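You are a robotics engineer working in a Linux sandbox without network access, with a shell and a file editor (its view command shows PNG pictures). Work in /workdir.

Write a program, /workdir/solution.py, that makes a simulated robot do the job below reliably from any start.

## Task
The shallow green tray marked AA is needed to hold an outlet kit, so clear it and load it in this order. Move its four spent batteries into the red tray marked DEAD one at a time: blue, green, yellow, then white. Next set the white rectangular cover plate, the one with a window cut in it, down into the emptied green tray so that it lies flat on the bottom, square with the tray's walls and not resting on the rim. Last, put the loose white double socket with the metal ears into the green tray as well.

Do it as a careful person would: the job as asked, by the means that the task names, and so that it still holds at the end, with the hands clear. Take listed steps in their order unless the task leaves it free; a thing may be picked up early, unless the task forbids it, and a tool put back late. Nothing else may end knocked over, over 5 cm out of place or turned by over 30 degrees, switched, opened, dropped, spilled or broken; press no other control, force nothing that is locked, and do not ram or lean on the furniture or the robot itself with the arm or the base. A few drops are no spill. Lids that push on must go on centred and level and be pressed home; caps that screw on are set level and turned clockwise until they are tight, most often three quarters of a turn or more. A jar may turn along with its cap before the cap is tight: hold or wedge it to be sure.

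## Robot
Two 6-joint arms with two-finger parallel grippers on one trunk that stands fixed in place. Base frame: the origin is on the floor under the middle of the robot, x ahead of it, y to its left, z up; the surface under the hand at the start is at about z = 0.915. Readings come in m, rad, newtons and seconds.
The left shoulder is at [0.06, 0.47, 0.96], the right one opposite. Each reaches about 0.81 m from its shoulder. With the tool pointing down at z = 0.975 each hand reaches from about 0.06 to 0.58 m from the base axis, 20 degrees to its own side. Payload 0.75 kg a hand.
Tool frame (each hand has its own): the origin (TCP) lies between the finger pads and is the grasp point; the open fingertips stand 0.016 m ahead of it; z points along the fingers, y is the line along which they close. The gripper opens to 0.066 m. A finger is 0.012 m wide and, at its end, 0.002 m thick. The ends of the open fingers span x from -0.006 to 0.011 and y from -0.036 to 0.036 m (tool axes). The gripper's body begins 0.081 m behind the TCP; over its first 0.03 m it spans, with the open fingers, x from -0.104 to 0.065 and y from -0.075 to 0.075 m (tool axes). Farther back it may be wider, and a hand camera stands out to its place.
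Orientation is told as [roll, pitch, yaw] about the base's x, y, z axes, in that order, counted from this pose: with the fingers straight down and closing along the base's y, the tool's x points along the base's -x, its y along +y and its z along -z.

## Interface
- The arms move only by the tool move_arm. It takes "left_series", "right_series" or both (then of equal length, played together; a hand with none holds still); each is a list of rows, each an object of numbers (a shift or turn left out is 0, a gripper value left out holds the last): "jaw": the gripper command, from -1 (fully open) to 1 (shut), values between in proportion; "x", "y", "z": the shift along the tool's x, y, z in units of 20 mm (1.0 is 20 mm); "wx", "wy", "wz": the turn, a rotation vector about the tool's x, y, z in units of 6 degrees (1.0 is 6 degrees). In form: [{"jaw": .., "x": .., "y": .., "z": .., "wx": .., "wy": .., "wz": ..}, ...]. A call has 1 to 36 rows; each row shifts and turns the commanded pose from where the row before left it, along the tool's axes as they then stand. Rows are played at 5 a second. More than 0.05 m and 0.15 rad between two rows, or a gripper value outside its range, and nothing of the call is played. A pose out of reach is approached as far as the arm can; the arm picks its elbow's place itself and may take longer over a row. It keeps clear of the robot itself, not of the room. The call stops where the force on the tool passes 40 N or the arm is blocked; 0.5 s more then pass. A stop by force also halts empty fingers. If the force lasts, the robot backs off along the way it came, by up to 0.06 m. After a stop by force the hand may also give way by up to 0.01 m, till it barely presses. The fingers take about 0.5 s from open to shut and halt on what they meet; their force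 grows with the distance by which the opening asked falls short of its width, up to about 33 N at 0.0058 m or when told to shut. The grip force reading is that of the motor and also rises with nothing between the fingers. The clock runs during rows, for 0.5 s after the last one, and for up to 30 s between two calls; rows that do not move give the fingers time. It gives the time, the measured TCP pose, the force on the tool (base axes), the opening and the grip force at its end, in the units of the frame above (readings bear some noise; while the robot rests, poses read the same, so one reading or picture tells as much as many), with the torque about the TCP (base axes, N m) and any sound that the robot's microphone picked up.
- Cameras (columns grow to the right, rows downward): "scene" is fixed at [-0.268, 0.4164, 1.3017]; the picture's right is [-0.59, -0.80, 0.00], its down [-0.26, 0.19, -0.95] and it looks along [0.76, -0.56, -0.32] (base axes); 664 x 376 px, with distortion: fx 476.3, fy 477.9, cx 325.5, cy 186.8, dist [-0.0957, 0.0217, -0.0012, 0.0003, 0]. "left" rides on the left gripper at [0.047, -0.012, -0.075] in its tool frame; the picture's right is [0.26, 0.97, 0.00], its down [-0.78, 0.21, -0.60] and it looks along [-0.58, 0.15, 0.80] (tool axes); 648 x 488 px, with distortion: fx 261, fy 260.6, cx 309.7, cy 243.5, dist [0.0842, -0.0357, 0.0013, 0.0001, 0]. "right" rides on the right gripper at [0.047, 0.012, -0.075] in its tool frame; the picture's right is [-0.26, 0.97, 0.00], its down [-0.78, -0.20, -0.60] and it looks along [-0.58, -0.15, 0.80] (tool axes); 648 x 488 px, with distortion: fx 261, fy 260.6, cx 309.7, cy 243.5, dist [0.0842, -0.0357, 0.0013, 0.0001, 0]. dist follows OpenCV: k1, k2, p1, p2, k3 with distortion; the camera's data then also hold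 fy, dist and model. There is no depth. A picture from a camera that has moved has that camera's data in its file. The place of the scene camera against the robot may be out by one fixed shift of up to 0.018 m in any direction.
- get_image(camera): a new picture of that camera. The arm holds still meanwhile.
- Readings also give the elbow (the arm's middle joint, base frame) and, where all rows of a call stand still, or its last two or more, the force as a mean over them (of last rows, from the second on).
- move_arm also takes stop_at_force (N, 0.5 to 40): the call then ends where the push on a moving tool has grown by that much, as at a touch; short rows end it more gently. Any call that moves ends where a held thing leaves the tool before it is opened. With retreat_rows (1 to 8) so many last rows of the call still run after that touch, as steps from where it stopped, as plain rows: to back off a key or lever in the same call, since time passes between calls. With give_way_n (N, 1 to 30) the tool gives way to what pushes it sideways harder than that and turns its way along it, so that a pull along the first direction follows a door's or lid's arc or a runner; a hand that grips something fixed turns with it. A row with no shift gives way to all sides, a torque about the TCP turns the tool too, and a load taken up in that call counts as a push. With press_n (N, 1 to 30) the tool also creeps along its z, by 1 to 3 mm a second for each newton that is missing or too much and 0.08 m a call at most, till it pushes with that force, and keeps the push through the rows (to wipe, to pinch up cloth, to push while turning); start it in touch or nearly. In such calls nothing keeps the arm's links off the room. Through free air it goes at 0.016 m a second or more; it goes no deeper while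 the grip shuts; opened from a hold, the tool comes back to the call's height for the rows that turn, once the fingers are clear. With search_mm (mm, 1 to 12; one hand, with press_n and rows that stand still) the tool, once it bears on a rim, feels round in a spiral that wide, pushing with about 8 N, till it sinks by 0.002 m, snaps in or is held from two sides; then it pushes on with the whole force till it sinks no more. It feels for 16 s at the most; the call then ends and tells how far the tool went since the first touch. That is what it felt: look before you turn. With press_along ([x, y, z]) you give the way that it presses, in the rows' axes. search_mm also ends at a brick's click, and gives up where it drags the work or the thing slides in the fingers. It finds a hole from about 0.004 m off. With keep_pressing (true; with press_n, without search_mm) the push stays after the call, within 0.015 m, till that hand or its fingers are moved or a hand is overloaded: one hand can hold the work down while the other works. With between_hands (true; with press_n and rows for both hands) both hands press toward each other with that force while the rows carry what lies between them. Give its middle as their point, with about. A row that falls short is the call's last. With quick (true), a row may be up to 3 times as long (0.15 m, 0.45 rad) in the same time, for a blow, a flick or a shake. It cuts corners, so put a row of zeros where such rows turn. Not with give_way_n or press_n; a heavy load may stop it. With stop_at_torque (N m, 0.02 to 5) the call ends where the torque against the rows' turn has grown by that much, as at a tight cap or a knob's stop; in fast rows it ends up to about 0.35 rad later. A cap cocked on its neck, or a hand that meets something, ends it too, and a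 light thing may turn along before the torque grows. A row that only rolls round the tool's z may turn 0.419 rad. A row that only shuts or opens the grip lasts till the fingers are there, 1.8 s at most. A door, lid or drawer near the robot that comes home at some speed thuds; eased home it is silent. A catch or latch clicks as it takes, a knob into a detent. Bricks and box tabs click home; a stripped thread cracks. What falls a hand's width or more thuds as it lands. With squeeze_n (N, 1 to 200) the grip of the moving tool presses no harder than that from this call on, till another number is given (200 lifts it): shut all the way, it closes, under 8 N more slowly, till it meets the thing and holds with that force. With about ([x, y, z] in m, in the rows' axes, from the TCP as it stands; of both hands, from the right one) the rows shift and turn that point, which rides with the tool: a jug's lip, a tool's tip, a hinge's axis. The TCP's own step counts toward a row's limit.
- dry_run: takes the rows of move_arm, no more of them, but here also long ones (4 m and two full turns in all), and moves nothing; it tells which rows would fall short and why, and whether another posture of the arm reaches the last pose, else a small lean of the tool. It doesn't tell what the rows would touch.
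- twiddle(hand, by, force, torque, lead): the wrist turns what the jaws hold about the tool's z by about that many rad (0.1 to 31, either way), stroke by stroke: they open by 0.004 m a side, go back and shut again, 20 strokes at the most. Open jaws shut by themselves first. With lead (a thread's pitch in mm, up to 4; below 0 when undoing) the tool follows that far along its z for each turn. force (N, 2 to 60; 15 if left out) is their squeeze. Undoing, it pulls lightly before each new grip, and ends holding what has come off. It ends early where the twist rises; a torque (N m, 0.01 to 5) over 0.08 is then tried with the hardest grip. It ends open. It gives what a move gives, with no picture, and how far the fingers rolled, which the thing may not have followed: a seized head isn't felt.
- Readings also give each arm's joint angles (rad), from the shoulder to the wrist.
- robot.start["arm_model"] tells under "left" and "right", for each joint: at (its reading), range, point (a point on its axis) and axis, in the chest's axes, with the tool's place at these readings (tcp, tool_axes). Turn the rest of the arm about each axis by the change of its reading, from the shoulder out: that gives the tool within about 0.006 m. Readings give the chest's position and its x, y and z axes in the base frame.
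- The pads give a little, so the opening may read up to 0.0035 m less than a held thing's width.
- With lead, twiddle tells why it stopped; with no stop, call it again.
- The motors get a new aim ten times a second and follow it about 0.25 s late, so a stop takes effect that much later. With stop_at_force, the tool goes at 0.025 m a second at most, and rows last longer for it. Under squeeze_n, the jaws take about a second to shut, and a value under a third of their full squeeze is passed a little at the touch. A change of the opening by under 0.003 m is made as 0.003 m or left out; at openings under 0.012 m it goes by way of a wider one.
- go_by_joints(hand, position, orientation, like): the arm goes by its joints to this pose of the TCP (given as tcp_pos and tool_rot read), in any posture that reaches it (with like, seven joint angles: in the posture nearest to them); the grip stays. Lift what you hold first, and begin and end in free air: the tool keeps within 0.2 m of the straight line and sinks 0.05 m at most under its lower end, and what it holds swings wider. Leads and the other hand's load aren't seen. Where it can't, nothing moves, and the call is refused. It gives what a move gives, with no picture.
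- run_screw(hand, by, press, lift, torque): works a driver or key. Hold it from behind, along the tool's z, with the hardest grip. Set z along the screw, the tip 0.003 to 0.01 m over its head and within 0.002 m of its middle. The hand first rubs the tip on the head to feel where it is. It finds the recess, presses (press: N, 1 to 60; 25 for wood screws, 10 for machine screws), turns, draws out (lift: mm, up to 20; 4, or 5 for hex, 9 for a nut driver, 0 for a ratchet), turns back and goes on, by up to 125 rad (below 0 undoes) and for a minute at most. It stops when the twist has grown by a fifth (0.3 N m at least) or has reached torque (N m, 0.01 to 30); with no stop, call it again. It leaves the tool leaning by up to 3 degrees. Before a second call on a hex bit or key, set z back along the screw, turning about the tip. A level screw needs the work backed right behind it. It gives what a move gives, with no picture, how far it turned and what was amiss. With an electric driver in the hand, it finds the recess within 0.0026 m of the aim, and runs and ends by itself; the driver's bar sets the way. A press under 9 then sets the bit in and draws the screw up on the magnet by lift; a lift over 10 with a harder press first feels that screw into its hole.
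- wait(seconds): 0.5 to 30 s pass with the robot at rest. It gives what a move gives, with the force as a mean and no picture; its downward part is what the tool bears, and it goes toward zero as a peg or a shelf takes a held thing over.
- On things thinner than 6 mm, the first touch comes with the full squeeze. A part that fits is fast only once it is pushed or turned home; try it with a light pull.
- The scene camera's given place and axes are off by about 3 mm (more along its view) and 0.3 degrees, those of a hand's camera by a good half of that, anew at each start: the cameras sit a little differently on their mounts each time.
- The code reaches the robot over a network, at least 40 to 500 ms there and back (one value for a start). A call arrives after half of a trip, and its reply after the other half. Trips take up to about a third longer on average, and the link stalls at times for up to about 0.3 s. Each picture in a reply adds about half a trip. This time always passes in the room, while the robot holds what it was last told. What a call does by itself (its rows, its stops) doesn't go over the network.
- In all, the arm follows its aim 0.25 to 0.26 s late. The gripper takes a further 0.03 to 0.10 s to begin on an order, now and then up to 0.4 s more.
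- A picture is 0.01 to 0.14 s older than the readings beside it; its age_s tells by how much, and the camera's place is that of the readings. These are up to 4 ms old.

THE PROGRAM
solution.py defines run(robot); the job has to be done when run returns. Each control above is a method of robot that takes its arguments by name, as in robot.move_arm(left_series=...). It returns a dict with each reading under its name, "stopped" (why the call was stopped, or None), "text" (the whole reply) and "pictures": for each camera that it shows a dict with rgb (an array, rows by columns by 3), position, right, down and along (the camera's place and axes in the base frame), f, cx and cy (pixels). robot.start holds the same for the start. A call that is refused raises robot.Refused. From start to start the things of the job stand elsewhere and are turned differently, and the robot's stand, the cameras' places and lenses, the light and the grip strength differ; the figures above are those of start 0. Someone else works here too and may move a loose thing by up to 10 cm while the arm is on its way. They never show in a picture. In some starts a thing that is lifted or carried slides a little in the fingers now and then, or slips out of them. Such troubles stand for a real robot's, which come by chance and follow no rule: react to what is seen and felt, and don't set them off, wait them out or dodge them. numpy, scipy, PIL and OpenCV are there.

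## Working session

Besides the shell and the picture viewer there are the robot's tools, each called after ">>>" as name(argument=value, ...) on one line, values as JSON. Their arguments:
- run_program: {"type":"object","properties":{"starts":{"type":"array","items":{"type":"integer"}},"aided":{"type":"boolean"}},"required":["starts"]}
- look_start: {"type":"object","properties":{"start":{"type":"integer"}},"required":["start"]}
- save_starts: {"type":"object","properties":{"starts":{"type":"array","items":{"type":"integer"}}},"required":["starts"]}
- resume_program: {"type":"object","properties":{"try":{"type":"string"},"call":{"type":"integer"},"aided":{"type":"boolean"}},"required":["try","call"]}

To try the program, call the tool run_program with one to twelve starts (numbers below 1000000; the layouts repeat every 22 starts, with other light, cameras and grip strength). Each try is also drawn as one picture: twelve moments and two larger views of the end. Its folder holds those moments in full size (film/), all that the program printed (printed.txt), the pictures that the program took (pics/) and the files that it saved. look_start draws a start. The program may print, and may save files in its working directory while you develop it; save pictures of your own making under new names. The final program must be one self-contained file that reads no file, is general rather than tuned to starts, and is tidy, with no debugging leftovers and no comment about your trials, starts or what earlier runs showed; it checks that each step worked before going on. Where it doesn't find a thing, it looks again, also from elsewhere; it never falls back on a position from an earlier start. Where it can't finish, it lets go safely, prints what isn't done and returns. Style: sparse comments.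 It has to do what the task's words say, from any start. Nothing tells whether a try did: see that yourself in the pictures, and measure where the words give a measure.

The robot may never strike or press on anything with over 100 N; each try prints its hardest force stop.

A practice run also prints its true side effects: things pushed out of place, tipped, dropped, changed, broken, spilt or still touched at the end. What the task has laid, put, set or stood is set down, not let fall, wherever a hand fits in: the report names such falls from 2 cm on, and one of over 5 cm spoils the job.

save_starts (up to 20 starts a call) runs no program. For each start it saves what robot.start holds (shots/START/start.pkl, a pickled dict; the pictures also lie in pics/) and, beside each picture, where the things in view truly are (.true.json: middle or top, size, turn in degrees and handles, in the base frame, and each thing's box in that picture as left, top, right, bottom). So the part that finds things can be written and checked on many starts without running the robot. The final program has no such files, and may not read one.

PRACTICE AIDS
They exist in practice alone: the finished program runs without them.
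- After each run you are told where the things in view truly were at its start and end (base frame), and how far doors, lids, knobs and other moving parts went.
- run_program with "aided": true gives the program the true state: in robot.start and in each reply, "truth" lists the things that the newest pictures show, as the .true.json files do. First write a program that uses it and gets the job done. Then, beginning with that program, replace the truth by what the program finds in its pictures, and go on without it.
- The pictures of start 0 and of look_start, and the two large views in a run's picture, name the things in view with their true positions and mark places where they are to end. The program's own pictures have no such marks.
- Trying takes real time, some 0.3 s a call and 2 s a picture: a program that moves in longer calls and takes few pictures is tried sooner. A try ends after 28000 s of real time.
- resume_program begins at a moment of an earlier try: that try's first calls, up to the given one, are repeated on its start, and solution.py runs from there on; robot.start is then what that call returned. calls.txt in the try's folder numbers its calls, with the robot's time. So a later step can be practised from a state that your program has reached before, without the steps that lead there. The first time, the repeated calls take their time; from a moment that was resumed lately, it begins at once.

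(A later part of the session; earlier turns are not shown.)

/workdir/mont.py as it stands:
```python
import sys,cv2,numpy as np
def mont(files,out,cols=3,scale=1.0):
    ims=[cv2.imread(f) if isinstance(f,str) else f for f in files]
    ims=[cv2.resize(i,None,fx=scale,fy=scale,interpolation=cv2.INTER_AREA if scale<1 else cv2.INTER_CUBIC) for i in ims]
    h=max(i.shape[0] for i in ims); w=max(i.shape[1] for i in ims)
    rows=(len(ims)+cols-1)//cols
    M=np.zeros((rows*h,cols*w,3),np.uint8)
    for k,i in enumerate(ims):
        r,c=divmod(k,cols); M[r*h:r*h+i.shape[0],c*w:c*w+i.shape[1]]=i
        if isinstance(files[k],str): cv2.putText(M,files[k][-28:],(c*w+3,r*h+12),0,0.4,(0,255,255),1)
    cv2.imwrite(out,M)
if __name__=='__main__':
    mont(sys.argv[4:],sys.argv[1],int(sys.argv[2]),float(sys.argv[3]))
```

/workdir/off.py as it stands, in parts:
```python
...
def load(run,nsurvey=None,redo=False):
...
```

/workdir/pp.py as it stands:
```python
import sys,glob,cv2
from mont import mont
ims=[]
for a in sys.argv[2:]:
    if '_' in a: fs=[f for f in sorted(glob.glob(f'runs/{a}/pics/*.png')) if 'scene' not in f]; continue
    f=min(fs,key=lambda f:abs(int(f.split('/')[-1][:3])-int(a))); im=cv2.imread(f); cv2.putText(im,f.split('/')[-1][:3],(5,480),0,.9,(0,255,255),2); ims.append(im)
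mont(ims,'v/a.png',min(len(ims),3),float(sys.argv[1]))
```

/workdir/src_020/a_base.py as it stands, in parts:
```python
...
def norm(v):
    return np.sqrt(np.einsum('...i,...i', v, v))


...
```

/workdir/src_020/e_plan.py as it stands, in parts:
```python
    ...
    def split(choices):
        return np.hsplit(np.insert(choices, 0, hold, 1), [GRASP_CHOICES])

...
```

>>> run_program(starts=[126,127,128,129,130,131,132,133,134,135,136])

```text
start 126: the program ran to its end; ended at 540 s after 254 calls; force stops 0; side effects: none; picture: runs/020_start126/film.png
truly, at the start (base frame, m): AA battery middle [0.457, 0.085, 0.926], turned 57.0 degrees; parts bin middle [0.435, 0.281, 0.935], turned -112.0 degrees; AA battery middle [0.48, 0.07, 0.926], turned 57.0 degrees; AA battery middle [0.504, 0.055, 0.926], turned 57.0 degrees; AA battery middle [0.528, 0.04, 0.926], turned 57.0 degrees; cover plate middle [0.391, -0.191, 0.917], turned -50.0 degrees; aa bin top [0.491, 0.064, 0.919], turned -33.0 degrees; spare outlet middle [0.286, 0.071, 0.928], turned -5.0 degrees; parts bin middle [0.491, 0.064, 0.926], turned -33.0 degrees; wiring box middle [0.59, 0.2, 0.95], turned -5.0 degrees; outlet tester middle [0.581, -0.067, 0.933], turned -70.0 degrees; nine volt battery middle [0.58, -0.19, 0.923], turned -90.0 degrees; voltage pen middle [0.576, 0.357, 0.925], turned -86.0 degrees; voltage pen power key middle [0.572, 0.41, 0.937], slid to -0.0 (shut 0.0, open 0.003); battery tester slider middle [0.62, 0.038, 0.942], slid to -0.0 (shut 0.0, open 0.024); battery tester middle [0.63, 0.08, 0.93], turned -90.0 degrees
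truly, at the end (base frame, m): AA battery middle [0.466, 0.335, 0.926], turned 67.0 degrees; parts bin middle [0.445, 0.34, 0.935], turned -112.0 degrees; AA battery middle [0.43, 0.332, 0.926], turned 74.0 degrees; AA battery middle [0.449, 0.337, 0.926], turned 68.0 degrees; cover plate middle [0.494, 0.065, 0.921], turned 57.0 degrees; aa bin top [0.491, 0.064, 0.919], turned -33.0 degrees; spare outlet middle [0.492, 0.063, 0.937], turned 47.0 degrees; parts bin middle [0.491, 0.064, 0.926], turned -33.0 degrees; voltage pen power key middle [0.572, 0.41, 0.937], slid to -0.0 (shut 0.0, open 0.003); voltage pen middle [0.576, 0.357, 0.925], turned -86.0 degrees; splicing stand middle [0.61, -0.34, 0.932], turned -10.0 degrees; warm white light bulb middle [0.657, -0.486, 0.942], turned -90.0 degrees; wiring box middle [0.59, 0.2, 0.95], turned -5.0 degrees; parts bin middle [0.66, -0.52, 0.93], turned -90.0 degrees; nine volt battery middle [0.58, -0.19, 0.923], turned -90.0 degrees
truly, parts that move: voltage pen power key slides from 0 (shut) to 3 (open) mm: -0 at the start, -0 to -0 on the way, -0 at the end; battery tester slider slides from 0 (shut) to 24 (open) mm: -0 at the start, -0 to -0 on the way, -0 at the end; smoke alarm test button slides from 0 (shut) to 3 (open) mm: -0 at the start, -0 to -0 on the way, -0 at the end; label printer print key slides from 0 (shut) to 3 (open) mm: -0 at the start, -0 to -0 on the way, -0 at the end; label printer word dial turns from 0 (shut) to 140 (open) degrees: 0 at the start, 0 to 0 on the way, 0 at the end; label printer switch turns from -7 (shut) to 7 (open) degrees: -7 at the start, -7 to -7 on the way, -7 at the end
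Trying again: the cover plate is not in the fingers.
All done.

start 127: the program ran to its end; ended at 731 s after 311 calls; force stops 0; side effects: none; picture: runs/020_start127/film.png
truly, at the start (base frame, m): AA battery middle [0.479, -0.164, 0.926], turned -179.0 degrees; parts bin middle [0.439, 0.116, 0.935], turned -138.0 degrees; AA battery middle [0.478, -0.136, 0.926], turned -179.0 degrees; AA battery middle [0.477, -0.108, 0.926], turned -179.0 degrees; AA battery middle [0.477, -0.08, 0.926], turned -179.0 degrees; cover plate middle [0.343, -0.217, 0.917], turned 122.0 degrees; aa bin top [0.477, -0.124, 0.919], turned 91.0 degrees; spare outlet middle [0.301, -0.054, 0.928], turned 172.0 degrees; parts bin middle [0.477, -0.124, 0.926], turned 91.0 degrees; outlet tester middle [0.581, -0.217, 0.933], turned -70.0 degrees; wiring box middle [0.59, 0.05, 0.95], turned -5.0 degrees; nine volt battery middle [0.58, -0.34, 0.923], turned -90.0 degrees; battery tester slider middle [0.62, -0.112, 0.942], slid to -0.0 (shut 0.0, open 0.024); voltage pen middle [0.576, 0.207, 0.925], turned -86.0 degrees; voltage pen power key middle [0.572, 0.26, 0.937], slid to -0.0 (shut 0.0, open 0.003); battery tester middle [0.63, -0.07, 0.93], turned -90.0 degrees
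truly, at the end (base frame, m): AA battery middle [0.501, 0.223, 0.926], turned 132.0 degrees; parts bin middle [0.482, 0.196, 0.935], turned -139.0 degrees; AA battery middle [0.457, 0.189, 0.926], turned -52.0 degrees; AA battery middle [0.481, 0.185, 0.926], turned -49.0 degrees; AA battery middle [0.499, 0.199, 0.926], turned 130.0 degrees; cover plate middle [0.478, -0.121, 0.921], turned -179.0 degrees; aa bin top [0.477, -0.123, 0.919], turned 91.0 degrees; spare outlet middle [0.476, -0.125, 0.937], turned 169.0 degrees; parts bin middle [0.477, -0.123, 0.926], turned 91.0 degrees; nine volt battery middle [0.58, -0.34, 0.923], turned -90.0 degrees; battery pack middle [0.61, 0.45, 0.941], turned -90.0 degrees; splicing stand middle [0.61, -0.49, 0.932], turned -10.0 degrees; voltage pen power key middle [0.572, 0.26, 0.937], slid to -0.0 (shut 0.0, open 0.003); outlet tester middle [0.581, -0.217, 0.933], turned -70.0 degrees; voltage pen middle [0.576, 0.207, 0.925], turned -86.0 degrees; smoke alarm test button middle [0.67, -0.38, 0.945], slid to -0.0 (shut 0.0, open 0.003)
truly, parts that move: battery tester slider slides from 0 (shut) to 24 (open) mm: -0 at the start, -0 to -0 on the way, -0 at the end; voltage pen power key slides from 0 (shut) to 3 (open) mm: -0 at the start, -0 to -0 on the way, -0 at the end; smoke alarm test button slides from 0 (shut) to 3 (open) mm: -0 at the start, -0 to -0 on the way, -0 at the end; label printer print key slides from 0 (shut) to 3 (open) mm: -0 at the start, -0 to -0 on the way, -0 at the end; label printer word dial turns from 0 (shut) to 140 (open) degrees: 0 at the start, 0 to 0 on the way, 0 at the end; label printer switch turns from -7 (shut) to 7 (open) degrees: -7 at the start, -7 to -7 on the way, -7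 at the end; label printer lid turns from 0 (shut) to 100 (open) degrees: -0 at the start, -0 to -0 on the way, -0 at the end
All done.

start 128: the program ran to its end; ended at 386 s after 206 calls; force stops 0; side effects: none; picture: runs/020_start128/film.png
truly, at the start (base frame, m): AA battery middle [0.451, 0.048, 0.926], turned 112.0 degrees; parts bin middle [0.425, 0.203, 0.935], turned -80.0 degrees; AA battery middle [0.477, 0.059, 0.926], turned 112.0 degrees; AA battery middle [0.503, 0.069, 0.926], turned 112.0 degrees; AA battery middle [0.529, 0.08, 0.926], turned 112.0 degrees; cover plate middle [0.338, -0.112, 0.917], turned 53.0 degrees; aa bin top [0.488, 0.064, 0.919], turned 22.0 degrees; spare outlet middle [0.339, 0.025, 0.928], turned -69.0 degrees; parts bin middle [0.488, 0.064, 0.926], turned 22.0 degrees; outlet tester middle [0.581, -0.067, 0.933], turned -70.0 degrees; wiring box middle [0.59, 0.2, 0.95], turned -5.0 degrees; nine volt battery middle [0.58, -0.19, 0.923], turned -90.0 degrees; voltage pen middle [0.576, 0.357, 0.925], turned -86.0 degrees; battery tester slider middle [0.62, 0.038, 0.942], slid to -0.0 (shut 0.0, open 0.024); voltage pen power key middle [0.572, 0.41, 0.937], slid to -0.0 (shut 0.0, open 0.003); battery tester middle [0.63, 0.08, 0.93], turned -90.0 degrees
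truly, at the end (base frame, m): AA battery middle [0.397, 0.195, 0.926], turned 99.0 degrees; parts bin middle [0.424, 0.202, 0.935], turned -80.0 degrees; AA battery middle [0.446, 0.223, 0.926], turned 105.0 degrees; AA battery middle [0.432, 0.191, 0.926], turned 94.0 degrees; AA battery middle [0.417, 0.213, 0.926], turned -86.0 degrees; cover plate middle [0.494, 0.06, 0.921], turned 112.0 degrees; aa bin top [0.49, 0.063, 0.919], turned 22.0 degrees; spare outlet middle [0.492, 0.065, 0.937], turned -79.0 degrees; parts bin middle [0.49, 0.063, 0.926], turned 22.0 degrees; voltage pen middle [0.576, 0.357, 0.925], turned -86.0 degrees; splicing stand middle [0.61, -0.34, 0.932], turned -10.0 degrees; warm white light bulb middle [0.657, -0.486, 0.942], turned -90.0 degrees; wiring box middle [0.59, 0.2, 0.95], turned -5.0 degrees; parts bin middle [0.66, -0.52, 0.93], turned -90.0 degrees
truly, parts that move: battery tester slider slides from 0 (shut) to 24 (open) mm: -0 at the start, -0 to -0 on the way, -0 at the end; voltage pen power key slides from 0 (shut) to 3 (open) mm: -0 at the start, -0 to -0 on the way, -0 at the end; smoke alarm test button slides from 0 (shut) to 3 (open) mm: -0 at the start, -0 to -0 on the way, -0 at the end; label printer print key slides from 0 (shut) to 3 (open) mm: -0 at the start, -0 to -0 on the way, -0 at the end; label printer word dial turns from 0 (shut) to 140 (open) degrees: 0 at the start, 0 to 0 on the way, 0 at the end; label printer switch turns from -7 (shut) to 7 (open) degrees: -7 at the start, -7 to -7 on the way, -7 at the end
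All done.

start 129: the program ran to its end; ended at 510 s after 219 calls; force stops 0; side effects: none; picture: runs/020_start129/film.png
truly, at the start (base frame, m): AA battery middle [0.411, 0.051, 0.926], turned -1.0 degrees; parts bin middle [0.262, 0.132, 0.935], turned 3.0 degrees; AA battery middle [0.41, 0.023, 0.926], turned -1.0 degrees; AA battery middle [0.41, -0.005, 0.926], turned -1.0 degrees; AA battery middle [0.41, -0.033, 0.926], turned -1.0 degrees; cover plate middle [0.422, -0.218, 0.917], turned -178.0 degrees; aa bin top [0.411, 0.011, 0.919], turned -91.0 degrees; spare outlet middle [0.28, -0.032, 0.928], turned -93.0 degrees; parts bin middle [0.411, 0.011, 0.926], turned -91.0 degrees; outlet tester middle [0.531, -0.117, 0.933], turned -70.0 degrees; wiring box middle [0.54, 0.15, 0.95], turned -5.0 degrees; battery tester slider middle [0.57, -0.012, 0.942], slid to -0.0 (shut 0.0, open 0.024); nine volt battery middle [0.53, -0.24, 0.923], turned -90.0 degrees; battery tester middle [0.58, 0.03, 0.93], turned -90.0 degrees; voltage pen middle [0.526, 0.307, 0.925], turned -86.0 degrees; smoke alarm test button middle [0.62, -0.28, 0.945], slid to -0.0 (shut 0.0, open 0.003)
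truly, at the end (base frame, m): parts bin middle [0.262, 0.135, 0.935], turned 3.0 degrees; AA battery middle [0.249, 0.107, 0.926], turned -2.0 degrees; AA battery middle [0.274, 0.122, 0.926], turned 3.0 degrees; cover plate middle [0.411, 0.011, 0.921], turned 180.0 degrees; aa bin top [0.411, 0.009, 0.919], turned -91.0 degrees; spare outlet middle [0.412, 0.009, 0.937], turned -167.0 degrees; parts bin middle [0.411, 0.009, 0.926], turned -91.0 degrees; voltage pen middle [0.526, 0.307, 0.925], turned -86.0 degrees; splicing stand middle [0.56, -0.39, 0.932], turned -10.0 degrees; warm white light bulb middle [0.607, -0.536, 0.942], turned -90.0 degrees; nine volt battery middle [0.53, -0.24, 0.923], turned -90.0 degrees; parts bin middle [0.61, -0.57, 0.93], turned -90.0 degrees; smoke alarm test button middle [0.62, -0.28, 0.945], slid to -0.0 (shut 0.0, open 0.003); daylight bulb middle [0.613, -0.604, 0.942], turned -90.0 degrees; wiring box middle [0.54, 0.15, 0.95], turned -5.0 degrees
truly, parts that move: battery tester slider slides from 0 (shut) to 24 (open) mm: -0 at the start, -0 to -0 on the way, -0 at the end; smoke alarm test button slides from 0 (shut) to 3 (open) mm: -0 at the start, -0 to -0 on the way, -0 at the end; voltage pen power key slides from 0 (shut) to 3 (open) mm: -0 at the start, -0 to -0 on the way, -0 at the end; label printer print key slides from 0 (shut) to 3 (open) mm: -0 at the start, -0 to -0 on the way, -0 at the end; label printer word dial turns from 0 (shut) to 140 (open) degrees: 0 at the start, 0 to 0 on the way, 0 at the end; label printer switch turns from -7 (shut) to 7 (open) degrees: -7 at the start, -7 to -7 on the way, -7 at the end
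All done.

start 130: the program ran to its end; ended at 454 s after 215 calls; force stops 0; side effects: none; picture: runs/020_start130/film.png
truly, at the start (base frame, m): AA battery middle [0.479, -0.099, 0.926], turned -73.0 degrees; parts bin middle [0.295, 0.074, 0.935], turned -178.0 degrees; AA battery middle [0.452, -0.108, 0.926], turned -73.0 degrees; AA battery middle [0.426, -0.116, 0.926], turned -73.0 degrees; AA battery middle [0.399, -0.124, 0.926], turned -73.0 degrees; cover plate middle [0.342, -0.255, 0.917], turned -78.0 degrees; aa bin top [0.441, -0.112, 0.919], turned -163.0 degrees; spare outlet middle [0.298, -0.143, 0.928], turned 70.0 degrees; parts bin middle [0.441, -0.112, 0.926], turned -163.0 degrees; outlet tester middle [0.531, -0.217, 0.933], turned -70.0 degrees; nine volt battery middle [0.53, -0.34, 0.923], turned -90.0 degrees; battery pack middle [0.56, 0.45, 0.941], turned -90.0 degrees; battery tester slider middle [0.57, -0.112, 0.942], slid to -0.0 (shut 0.0, open 0.024); smoke alarm test button middle [0.62, -0.38, 0.945], slid to -0.0 (shut 0.0, open 0.003); splicing stand middle [0.56, -0.49, 0.932], turned -10.0 degrees; shade carton middle [0.61, 0.735, 1.065], turned -90.0 degrees
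truly, at the end (base frame, m): AA battery middle [0.299, 0.038, 0.926], turned 0.0 degrees; parts bin middle [0.295, 0.071, 0.935], turned -178.0 degrees; AA battery middle [0.279, 0.091, 0.926], turned -175.0 degrees; AA battery middle [0.309, 0.077, 0.926], turned -176.0 degrees; AA battery middle [0.299, 0.053, 0.926], turned -1.0 degrees; cover plate middle [0.441, -0.113, 0.921], turned -73.0 degrees; aa bin top [0.441, -0.114, 0.919], turned -164.0 degrees; spare outlet middle [0.442, -0.114, 0.937], turned 118.0 degrees; parts bin middle [0.441, -0.114, 0.926], turned -164.0 degrees; nine volt battery middle [0.53, -0.34, 0.923], turned -90.0 degrees; battery pack middle [0.56, 0.45, 0.941], turned -90.0 degrees; splicing stand middle [0.56, -0.49, 0.932], turned -10.0 degrees; outlet tester middle [0.531, -0.217, 0.933], turned -70.0 degrees; smoke alarm test button middle [0.62, -0.38, 0.945], slid to -0.0 (shut 0.0, open 0.003); voltage pen middle [0.526, 0.207, 0.925], turned -86.0 degrees; warm white light bulb middle [0.607, -0.636, 0.942], turned -90.0 degrees
truly, parts that move: battery tester slider slides from 0 (shut) to 24 (open) mm: -0 at the start, -0 to -0 on the way, -0 at the end; smoke alarm test button slides from 0 (shut) to 3 (open) mm: -0 at the start, -0 to -0 on the way, -0 at the end; label printer print key slides from 0 (shut) to 3 (open) mm: -0 at the start, -0 to -0 on the way, -0 at the end; label printer word dial turns from 0 (shut) to 140 (open) degrees: 0 at the start, 0 to 0 on the way, 0 at the end; label printer switch turns from -7 (shut) to 7 (open) degrees: -7 at the start, -7 to -7 on the way, -7 at the end; voltage pen power key slides from 0 (shut) to 3 (open) mm: -0 at the start, -0 to -0 on the way, -0 at the end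; peninsula drawer unit top drawer slides from 0 (shut) to 420 (open) mm: 0 at the start, 0 to 0 on the way, 0 at the end
Trying again: the cover plate has moved.
All done.

start 131: the program ran to its end; ended at 656 s after 292 calls; force stops 0; side effects: none; picture: runs/020_start131/film.png
truly, at the start (base frame, m): AA battery middle [0.439, -0.185, 0.926], turned 19.0 degrees; parts bin middle [0.389, 0.154, 0.935], turned 53.0 degrees; AA battery middle [0.448, -0.212, 0.926], turned 19.0 degrees; AA battery middle [0.457, -0.238, 0.926], turned 19.0 degrees; AA battery middle [0.466, -0.265, 0.926], turned 19.0 degrees; cover plate middle [0.456, -0.371, 0.917], turned 74.0 degrees; aa bin top [0.453, -0.223, 0.919], turned -71.0 degrees; spare outlet middle [0.394, -0.023, 0.928], turned -166.0 degrees; parts bin middle [0.453, -0.223, 0.926], turned -71.0 degrees; battery pack middle [0.66, 0.45, 0.941], turned -90.0 degrees; voltage pen power key middle [0.622, 0.26, 0.937], slid to -0.0 (shut 0.0, open 0.003); voltage pen middle [0.626, 0.207, 0.925], turned -86.0 degrees; outlet tester middle [0.631, -0.217, 0.933], turned -70.0 degrees; nine volt battery middle [0.63, -0.34, 0.923], turned -90.0 degrees; shade carton middle [0.71, 0.735, 1.065], turned -90.0 degrees; plaid scarf middle [0.713, 0.745, 1.094], its own corners [[0.598, 0.877, 0.918], [0.591, 0.612, 0.92], [0.819, 0.607, 0.918], [0.812, 0.84, 0.918]], 31% lying open
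truly, at the end (base frame, m): AA battery middle [0.371, 0.136, 0.926], turned -44.0 degrees; parts bin middle [0.387, 0.155, 0.935], turned 54.0 degrees; AA battery middle [0.384, 0.175, 0.926], turned 60.0 degrees; AA battery middle [0.417, 0.152, 0.926], turned 64.0 degrees; AA battery middle [0.403, 0.16, 0.926], turned -116.0 degrees; cover plate middle [0.453, -0.222, 0.921], turned -160.0 degrees; aa bin top [0.453, -0.223, 0.919], turned -71.0 degrees; spare outlet middle [0.453, -0.223, 0.937], turned -174.0 degrees; parts bin middle [0.453, -0.223, 0.926], turned -71.0 degrees; nine volt battery middle [0.63, -0.34, 0.923], turned -90.0 degrees; battery pack middle [0.66, 0.45, 0.941], turned -90.0 degrees; voltage pen power key middle [0.622, 0.26, 0.937], slid to -0.0 (shut 0.0, open 0.003); splicing stand middle [0.66, -0.49, 0.932], turned -10.0 degrees
truly, parts that move: voltage pen power key slides from 0 (shut) to 3 (open) mm: -0 at the start, -0 to -0 on the way, -0 at the end; battery tester slider slides from 0 (shut) to 24 (open) mm: -0 at the start, -0 to -0 on the way, -0 at the end; label printer print key slides from 0 (shut) to 3 (open) mm: -0 at the start, -0 to -0 on the way, -0 at the end; smoke alarm test button slides from 0 (shut) to 3 (open) mm: -0 at the start, -0 to -0 on the way, -0 at the end; label printer word dial turns from 0 (shut) to 140 (open) degrees: 0 at the start, 0 to 0 on the way, 0 at the end; label printer switch turns from -7 (shut) to 7 (open) degrees: -7 at the start, -7 to -7 on the way, -7 at the end
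All done.

start 132: the program ran to its end; ended at 540 s after 226 calls; force stops 0; side effects: none; picture: runs/020_start132/film.png
truly, at the start (base frame, m): AA battery middle [0.456, 0.039, 0.926], turned 121.0 degrees; parts bin middle [0.348, 0.23, 0.935], turned 42.0 degrees; AA battery middle [0.48, 0.054, 0.926], turned 121.0 degrees; AA battery middle [0.504, 0.069, 0.926], turned 121.0 degrees; AA battery middle [0.528, 0.083, 0.926], turned 121.0 degrees; cover plate middle [0.374, -0.092, 0.917], turned -62.0 degrees; aa bin top [0.49, 0.061, 0.919], turned 31.0 degrees; spare outlet middle [0.338, -0.001, 0.928], turned -92.0 degrees; parts bin middle [0.49, 0.061, 0.926], turned 31.0 degrees; outlet tester middle [0.581, -0.067, 0.933], turned -70.0 degrees; nine volt battery middle [0.58, -0.19, 0.923], turned -90.0 degrees; wiring box middle [0.59, 0.2, 0.95], turned -5.0 degrees; battery tester slider middle [0.62, 0.038, 0.942], slid to -0.0 (shut 0.0, open 0.024); battery tester middle [0.63, 0.08, 0.93], turned -90.0 degrees
truly, at the end (base frame, m): parts bin middle [0.348, 0.229, 0.935], turned 42.0 degrees; cover plate middle [0.493, 0.06, 0.921], turned -58.0 degrees; aa bin top [0.49, 0.061, 0.919], turned 32.0 degrees; spare outlet middle [0.492, 0.062, 0.937], turned -70.0 degrees; parts bin middle [0.49, 0.061, 0.926], turned 32.0 degrees; voltage pen middle [0.576, 0.357, 0.925], turned -86.0 degrees; splicing stand middle [0.61, -0.34, 0.932], turned -10.0 degrees; warm white light bulb middle [0.657, -0.486, 0.942], turned -90.0 degrees; wiring box middle [0.59, 0.2, 0.95], turned -5.0 degrees; parts bin middle [0.66, -0.52, 0.93], turned -90.0 degrees
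truly, parts that move: battery tester slider slides from 0 (shut) to 24 (open) mm: -0 at the start, -0 to -0 on the way, -0 at the end; smoke alarm test button slides from 0 (shut) to 3 (open) mm: -0 at the start, -0 to -0 on the way, -0 at the end; label printer print key slides from 0 (shut) to 3 (open) mm: -0 at the start, -0 to -0 on the way, -0 at the end; voltage pen power key slides from 0 (shut) to 3 (open) mm: -0 at the start, -0 to -0 on the way, -0 at the end; label printer word dial turns from 0 (shut) to 140 (open) degrees: 0 at the start, 0 to 0 on the way, 0 at the end; label printer switch turns from -7 (shut) to 7 (open) degrees: -7 at the start, -7 to -7 on the way, -7 at the end
Trying again: the cover plate has moved.
All done.

start 133: the program ran to its end; ended at 398 s after 204 calls; force stops 0; side effects: none; picture: runs/020_start133/film.png
truly, at the start (base frame, m): AA battery middle [0.387, -0.073, 0.926], turned 119.0 degrees; parts bin middle [0.415, 0.195, 0.935], turned -16.0 degrees; AA battery middle [0.412, -0.06, 0.926], turned 119.0 degrees; AA battery middle [0.436, -0.046, 0.926], turned 119.0 degrees; AA battery middle [0.461, -0.032, 0.926], turned 119.0 degrees; cover plate middle [0.482, -0.211, 0.917], turned -38.0 degrees; aa bin top [0.422, -0.053, 0.919], turned 29.0 degrees; spare outlet middle [0.311, 0.096, 0.928], turned 78.0 degrees; parts bin middle [0.422, -0.053, 0.926], turned 29.0 degrees; outlet tester middle [0.581, -0.067, 0.933], turned -70.0 degrees; wiring box middle [0.59, 0.2, 0.95], turned -5.0 degrees; nine volt battery middle [0.58, -0.19, 0.923], turned -90.0 degrees; battery tester slider middle [0.62, 0.038, 0.942], slid to -0.0 (shut 0.0, open 0.024); battery tester middle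 [0.63, 0.08, 0.93], turned -90.0 degrees
truly, at the end (base frame, m): AA battery middle [0.479, 0.187, 0.926], turned 174.0 degrees; parts bin middle [0.476, 0.161, 0.935], turned -15.0 degrees; AA battery middle [0.492, 0.165, 0.926], turned 160.0 degrees; AA battery middle [0.496, 0.141, 0.933], turned 81.0 degrees; cover plate middle [0.425, -0.056, 0.921], turned -61.0 degrees; aa bin top [0.424, -0.054, 0.919], turned 29.0 degrees; spare outlet middle [0.421, -0.05, 0.937], turned 101.0 degrees; parts bin middle [0.424, -0.054, 0.926], turned 29.0 degrees; voltage pen middle [0.576, 0.357, 0.925], turned -86.0 degrees; splicing stand middle [0.61, -0.34, 0.932], turned -10.0 degrees; battery pack middle [0.61, 0.6, 0.941], turned -90.0 degrees; warm white light bulb middle [0.657, -0.486, 0.942], turned -90.0 degrees; wiring box middle [0.59, 0.2, 0.95], turned -5.0 degrees; parts bin middle [0.66, -0.52, 0.93], turned -90.0 degrees; nine volt battery middle [0.58, -0.19, 0.923], turned -90.0 degrees
truly, parts that move: battery tester slider slides from 0 (shut) to 24 (open) mm: -0 at the start, -0 to -0 on the way, -0 at the end; label printer print key slides from 0 (shut) to 3 (open) mm: -0 at the start, -0 to -0 on the way, -0 at the end; smoke alarm test button slides from 0 (shut) to 3 (open) mm: -0 at the start, -0 to -0 on the way, -0 at the end; label printer switch turns from -7 (shut) to 7 (open) degrees: -7 at the start, -7 to -7 on the way, -7 at the end; label printer word dial turns from 0 (shut) to 140 (open) degrees: 0 at the start, 0 to 0 on the way, 0 at the end; voltage pen power key slides from 0 (shut) to 3 (open) mm: -0 at the start, -0 to -0 on the way, -0 at the end
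All done.

start 134: the program ran to its end; ended at 464 s after 212 calls; force stops 0; side effects: none; picture: runs/020_start134/film.png
truly, at the start (base frame, m): AA battery middle [0.413, 0.146, 0.926], turned 26.0 degrees; parts bin middle [0.4, 0.261, 0.935], turned 173.0 degrees; AA battery middle [0.425, 0.121, 0.926], turned 26.0 degrees; AA battery middle [0.437, 0.095, 0.926], turned 26.0 degrees; AA battery middle [0.449, 0.07, 0.926], turned 26.0 degrees; cover plate middle [0.302, -0.163, 0.917], turned 161.0 degrees; aa bin top [0.431, 0.11, 0.919], turned -64.0 degrees; spare outlet middle [0.251, 0.103, 0.928], turned -155.0 degrees; parts bin middle [0.431, 0.11, 0.926], turned -64.0 degrees; wiring box middle [0.54, 0.25, 0.95], turned -5.0 degrees; battery tester slider middle [0.57, 0.088, 0.942], slid to -0.0 (shut 0.0, open 0.024); battery tester middle [0.58, 0.13, 0.93], turned -90.0 degrees; outlet tester middle [0.531, -0.017, 0.933], turned -70.0 degrees; warm white light bulb middle [0.607, -0.436, 0.942], turned -90.0 degrees; voltage pen middle [0.526, 0.407, 0.925], turned -86.0 degrees; daylight bulb middle [0.613, -0.504, 0.942], turned -90.0 degrees
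truly, at the end (base frame, m): parts bin middle [0.401, 0.263, 0.935], turned 172.0 degrees; AA battery middle [0.381, 0.231, 0.926], turned -8.0 degrees; AA battery middle [0.39, 0.256, 0.926], turned -10.0 degrees; AA battery middle [0.401, 0.272, 0.926], turned -9.0 degrees; cover plate middle [0.437, 0.11, 0.921], turned -153.0 degrees; aa bin top [0.431, 0.11, 0.919], turned -64.0 degrees; spare outlet middle [0.431, 0.112, 0.937], turned -142.0 degrees; parts bin middle [0.431, 0.11, 0.926], turned -64.0 degrees; voltage pen middle [0.526, 0.407, 0.925], turned -86.0 degrees; warm white light bulb middle [0.607, -0.436, 0.942], turned -90.0 degrees; wiring box middle [0.54, 0.25, 0.95], turned -5.0 degrees; splicing stand middle [0.56, -0.29, 0.932], turned -10.0 degrees; parts bin middle [0.61, -0.47, 0.93], turned -90.0 degrees; daylight bulb middle [0.613, -0.504, 0.942], turned -90.0 degrees; label printer print key middle [0.67, 0.32, 0.967], slid to -0.0 (shut 0.0, open 0.003)
truly, parts that move: battery tester slider slides from 0 (shut) to 24 (open) mm: -0 at the start, -0 to -0 on the way, -0 at the end; label printer print key slides from 0 (shut) to 3 (open) mm: -0 at the start, -0 to -0 on the way, -0 at the end; smoke alarm test button slides from 0 (shut) to 3 (open) mm: -0 at the start, -0 to -0 on the way, -0 at the end; label printer switch turns from -7 (shut) to 7 (open) degrees: -7 at the start, -7 to -7 on the way, -7 at the end; voltage pen power key slides from 0 (shut) to 3 (open) mm: -0 at the start, -0 to -0 on the way, -0 at the end; label printer word dial turns from 0 (shut) to 140 (open) degrees: 0 at the start, 0 to 0 on the way, 0 at the end
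All done.

start 135: the program ran to its end; ended at 467 s after 229 calls; force stops 0; side effects: none; picture: runs/020_start135/film.png
truly, at the start (base frame, m): AA battery middle [0.512, -0.114, 0.926], turned -92.0 degrees; parts bin middle [0.393, 0.091, 0.935], turned -17.0 degrees; AA battery middle [0.484, -0.113, 0.926], turned -92.0 degrees; AA battery middle [0.456, -0.112, 0.926], turned -92.0 degrees; AA battery middle [0.428, -0.111, 0.926], turned -92.0 degrees; cover plate middle [0.341, -0.326, 0.917], turned -102.0 degrees; aa bin top [0.472, -0.113, 0.919], turned 178.0 degrees; spare outlet middle [0.328, -0.142, 0.928], turned 99.0 degrees; parts bin middle [0.472, -0.113, 0.926], turned 178.0 degrees; battery pack middle [0.61, 0.45, 0.941], turned -90.0 degrees; outlet tester middle [0.581, -0.217, 0.933], turned -70.0 degrees; voltage pen middle [0.576, 0.207, 0.925], turned -86.0 degrees; shade carton middle [0.66, 0.735, 1.065], turned -90.0 degrees; nine volt battery middle [0.58, -0.34, 0.923], turned -90.0 degrees; plaid scarf middle [0.663, 0.744, 1.094], its own corners [[0.548, 0.876, 0.918], [0.541, 0.612, 0.92], [0.769, 0.607, 0.918], [0.763, 0.84, 0.918]], 31% lying open; battery tester slider middle [0.62, -0.112, 0.942], slid to -0.0 (shut 0.0, open 0.024)
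truly, at the end (base frame, m): AA battery middle [0.393, 0.116, 0.926], turned 163.0 degrees; parts bin middle [0.393, 0.089, 0.935], turned -17.0 degrees; AA battery middle [0.374, 0.082, 0.926], turned -106.0 degrees; AA battery middle [0.417, 0.072, 0.926], turned -116.0 degrees; AA battery middle [0.396, 0.077, 0.926], turned -112.0 degrees; cover plate middle [0.472, -0.115, 0.921], turned -92.0 degrees; aa bin top [0.472, -0.113, 0.919], turned 178.0 degrees; spare outlet middle [0.472, -0.114, 0.937], turned 100.0 degrees; parts bin middle [0.472, -0.113, 0.926], turned 178.0 degrees; nine volt battery middle [0.58, -0.34, 0.923], turned -90.0 degrees; battery pack middle [0.61, 0.45, 0.941], turned -90.0 degrees; splicing stand middle [0.61, -0.49, 0.932], turned -10.0 degrees; outlet tester middle [0.581, -0.217, 0.933], turned -70.0 degrees; smoke alarm test button middle [0.67, -0.38, 0.945], slid to -0.0 (shut 0.0, open 0.003)
truly, parts that move: battery tester slider slides from 0 (shut) to 24 (open) mm: -0 at the start, -0 to -0 on the way, -0 at the end; label printer print key slides from 0 (shut) to 3 (open) mm: -0 at the start, -0 to -0 on the way, -0 at the end; label printer word dial turns from 0 (shut) to 140 (open) degrees: 0 at the start, 0 to 0 on the way, 0 at the end; label printer switch turns from -7 (shut) to 7 (open) degrees: -7 at the start, -7 to -7 on the way, -7 at the end; voltage pen power key slides from 0 (shut) to 3 (open) mm: -0 at the start, -0 to -0 on the way, -0 at the end; smoke alarm test button slides from 0 (shut) to 3 (open) mm: -0 at the start, -0 to -0 on the way, -0 at the end
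All done.

start 136: the program ran to its end; ended at 500 s after 228 calls; force stops 0; side effects: none; picture: runs/020_start136/film.png
truly, at the start (base frame, m): AA battery middle [0.488, -0.011, 0.926], turned -96.0 degrees; parts bin middle [0.308, 0.193, 0.935], turned -92.0 degrees; AA battery middle [0.46, -0.009, 0.926], turned -96.0 degrees; AA battery middle [0.432, -0.006, 0.926], turned -96.0 degrees; AA battery middle [0.404, -0.003, 0.926], turned -96.0 degrees; cover plate middle [0.276, -0.258, 0.917], turned -139.0 degrees; aa bin top [0.448, -0.008, 0.919], turned 174.0 degrees; spare outlet middle [0.268, 0.066, 0.928], turned -53.0 degrees; parts bin middle [0.448, -0.008, 0.926], turned 174.0 degrees; outlet tester middle [0.531, -0.117, 0.933], turned -70.0 degrees; wiring box middle [0.54, 0.15, 0.95], turned -5.0 degrees; nine volt battery middle [0.53, -0.24, 0.923], turned -90.0 degrees; battery tester slider middle [0.57, -0.012, 0.942], slid to -0.0 (shut 0.0, open 0.024); battery tester middle [0.58, 0.03, 0.93], turned -90.0 degrees; voltage pen middle [0.526, 0.307, 0.925], turned -86.0 degrees; smoke alarm test button middle [0.62, -0.28, 0.945], slid to -0.0 (shut 0.0, open 0.003)
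truly, at the end (base frame, m): AA battery middle [0.309, 0.172, 0.926], turned -11.0 degrees; parts bin middle [0.307, 0.193, 0.935], turned -91.0 degrees; AA battery middle [0.319, 0.192, 0.926], turned -9.0 degrees; cover plate middle [0.45, -0.01, 0.921], turned -95.0 degrees; aa bin top [0.448, -0.008, 0.919], turned 174.0 degrees; spare outlet middle [0.45, -0.01, 0.941], turned -73.0 degrees; parts bin middle [0.448, -0.008, 0.926], turned 174.0 degrees; voltage pen middle [0.526, 0.307, 0.925], turned -86.0 degrees; splicing stand middle [0.56, -0.39, 0.932], turned -10.0 degrees; warm white light bulb middle [0.607, -0.536, 0.942], turned -90.0 degrees; nine volt battery middle [0.53, -0.24, 0.923], turned -90.0 degrees; parts bin middle [0.61, -0.57, 0.93], turned -90.0 degrees; smoke alarm test button middle [0.62, -0.28, 0.945], slid to -0.0 (shut 0.0, open 0.003); daylight bulb middle [0.613, -0.604, 0.942], turned -90.0 degrees; wiring box middle [0.54, 0.15, 0.95], turned -5.0 degrees
truly, parts that move: battery tester slider slides from 0 (shut) to 24 (open) mm: -0 at the start, -0 to -0 on the way, -0 at the end; smoke alarm test button slides from 0 (shut) to 3 (open) mm: -0 at the start, -0 to -0 on the way, -0 at the end; voltage pen power key slides from 0 (shut) to 3 (open) mm: -0 at the start, -0 to -0 on the way, -0 at the end; label printer print key slides from 0 (shut) to 3 (open) mm: -0 at the start, -0 to -0 on the way, -0 at the end; label printer word dial turns from 0 (shut) to 140 (open) degrees: 0 at the start, 0 to 0 on the way, 0 at the end; label printer lid turns from 0 (shut) to 100 (open) degrees: -0 at the start, -0 to -0 on the way, -0 at the end; label printer switch turns from -7 (shut) to 7 (open) degrees: -7 at the start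, -7 to -7 on the way, -7 at the end
Trying again: the socket is not in the fingers.
All done.
```

```bash
cd /workdir && cat > ends.py <<'E'
import glob,json,cv2,sys,numpy as np
from mont import mont
def ends(run,P):
    ims=[]
    for s,(red,green) in P.items():
        fs=[f for f in sorted(glob.glob(f'runs/{run}_start{s}/pics/*.png')) if 'scene' not in f and '/000' not in f]
        for c,steep,half in ((red,.93,.085),(green,.8,.09)):
            for f in fs[::-1]:
                d=json.load(open(f[:-3]+'json')); r=np.r_[c,.93]-d['position']; n=np.linalg.norm(r); x,y,z=np.array([d['right'],d['down'],d['along']])@r
                u,v=d['cx']+d['f']*x/z,d['cy']+d['f']*y/z
                if -r[2]/n>steep and n<.26 and z>0 and 120<u<530 and 50<v<290:
                    k=95/(half*d['f']/z); im=cv2.warpAffine(cv2.imread(f),np.array([[k,0,95-k*u],[0,k,95-k*v]]),(190,190),flags=cv2.INTER_AREA)
                    cv2.putText(im,'%d:%s'%(s,f.split('/')[-1][:3]),(2,14),0,.5,(0,255,255),2); ims.append(im); break
    mont(ims,'v/a.png',8,1)
E
python3 -c "
from ends import *
ends('020',{126:((.445,.34),(.491,.064)),127:((.482,.196),(.477,-.123)),128:((.424,.202),(.49,.063)),129:((.262,.135),(.411,.009)),130:((.295,.071),(.441,-.114)),131:((.387,.155),(.453,-.223)),132:((.348,.229),(.49,.061)),133:((.476,.161),(.424,-.054)),134:((.401,.263),(.431,.11)),135:((.393,.089),(.472,-.113)),136:((.307,.193),(.448,-.008))})"
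```

```text
(no output)
```

View /workdir/v/a.png

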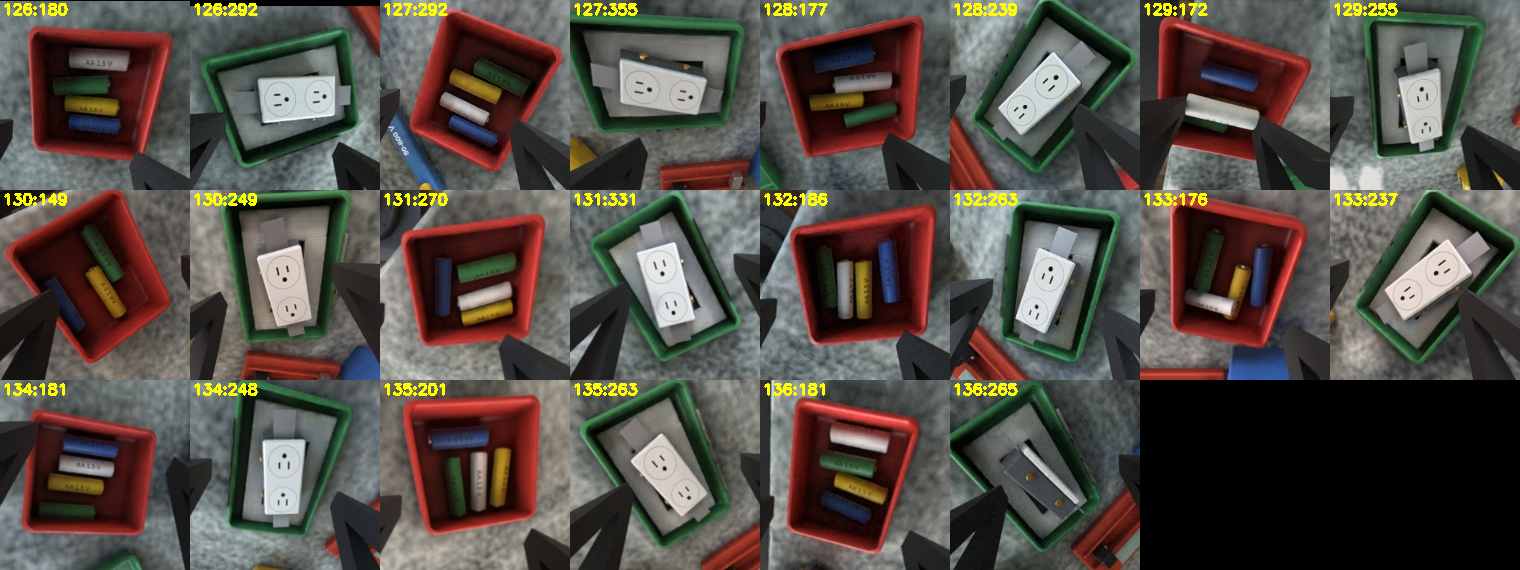

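```bash
cd /workdir && for s in 129 130 136; do ls runs/020_start$s/pics | grep png | cut -c1-3 | tail -22 | tr '\n' ' '; echo; done; python3 pp.py 0.6 020_start129 185 020_start130 183 020_start136 236 240 244 252
```

```text
130 139 141 152 155 157 161 170 172 183 185 189 192 205 208 220 222 224 229 238 242 255 
146 149 151 155 164 166 176 178 180 184 188 190 194 203 207 216 218 221 224 234 238 249 
137 148 151 153 157 167 169 181 183 187 190 200 204 216 218 221 224 235 238 251 256 265 
```

View /workdir/v/a.png

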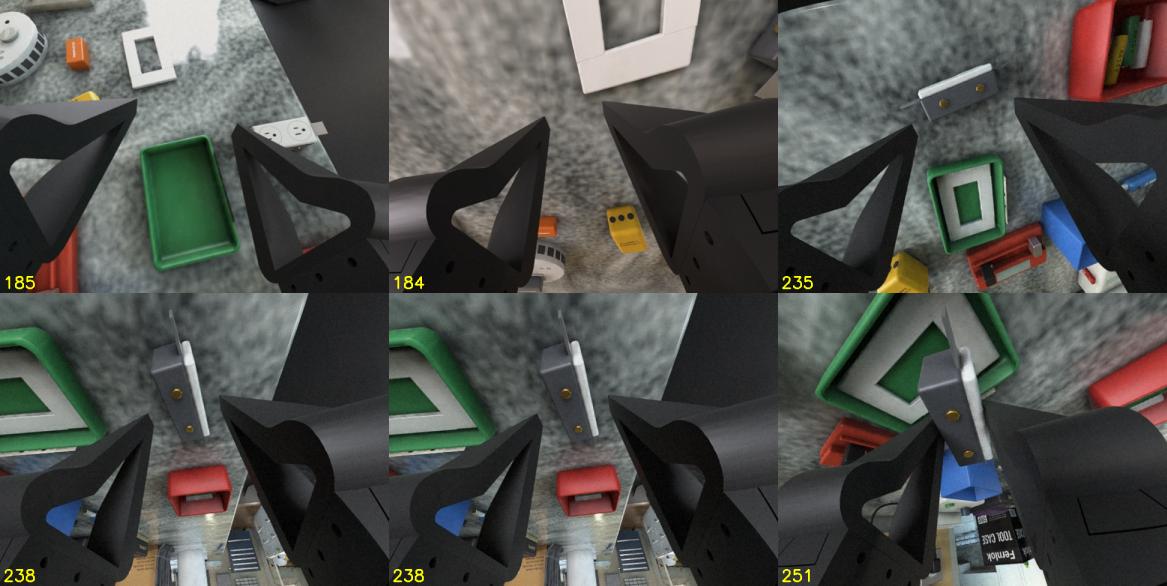

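```bash
cd /workdir && python3 pp.py 0.6 020_start129 183 020_start130 176
```

```text
(no output)
```

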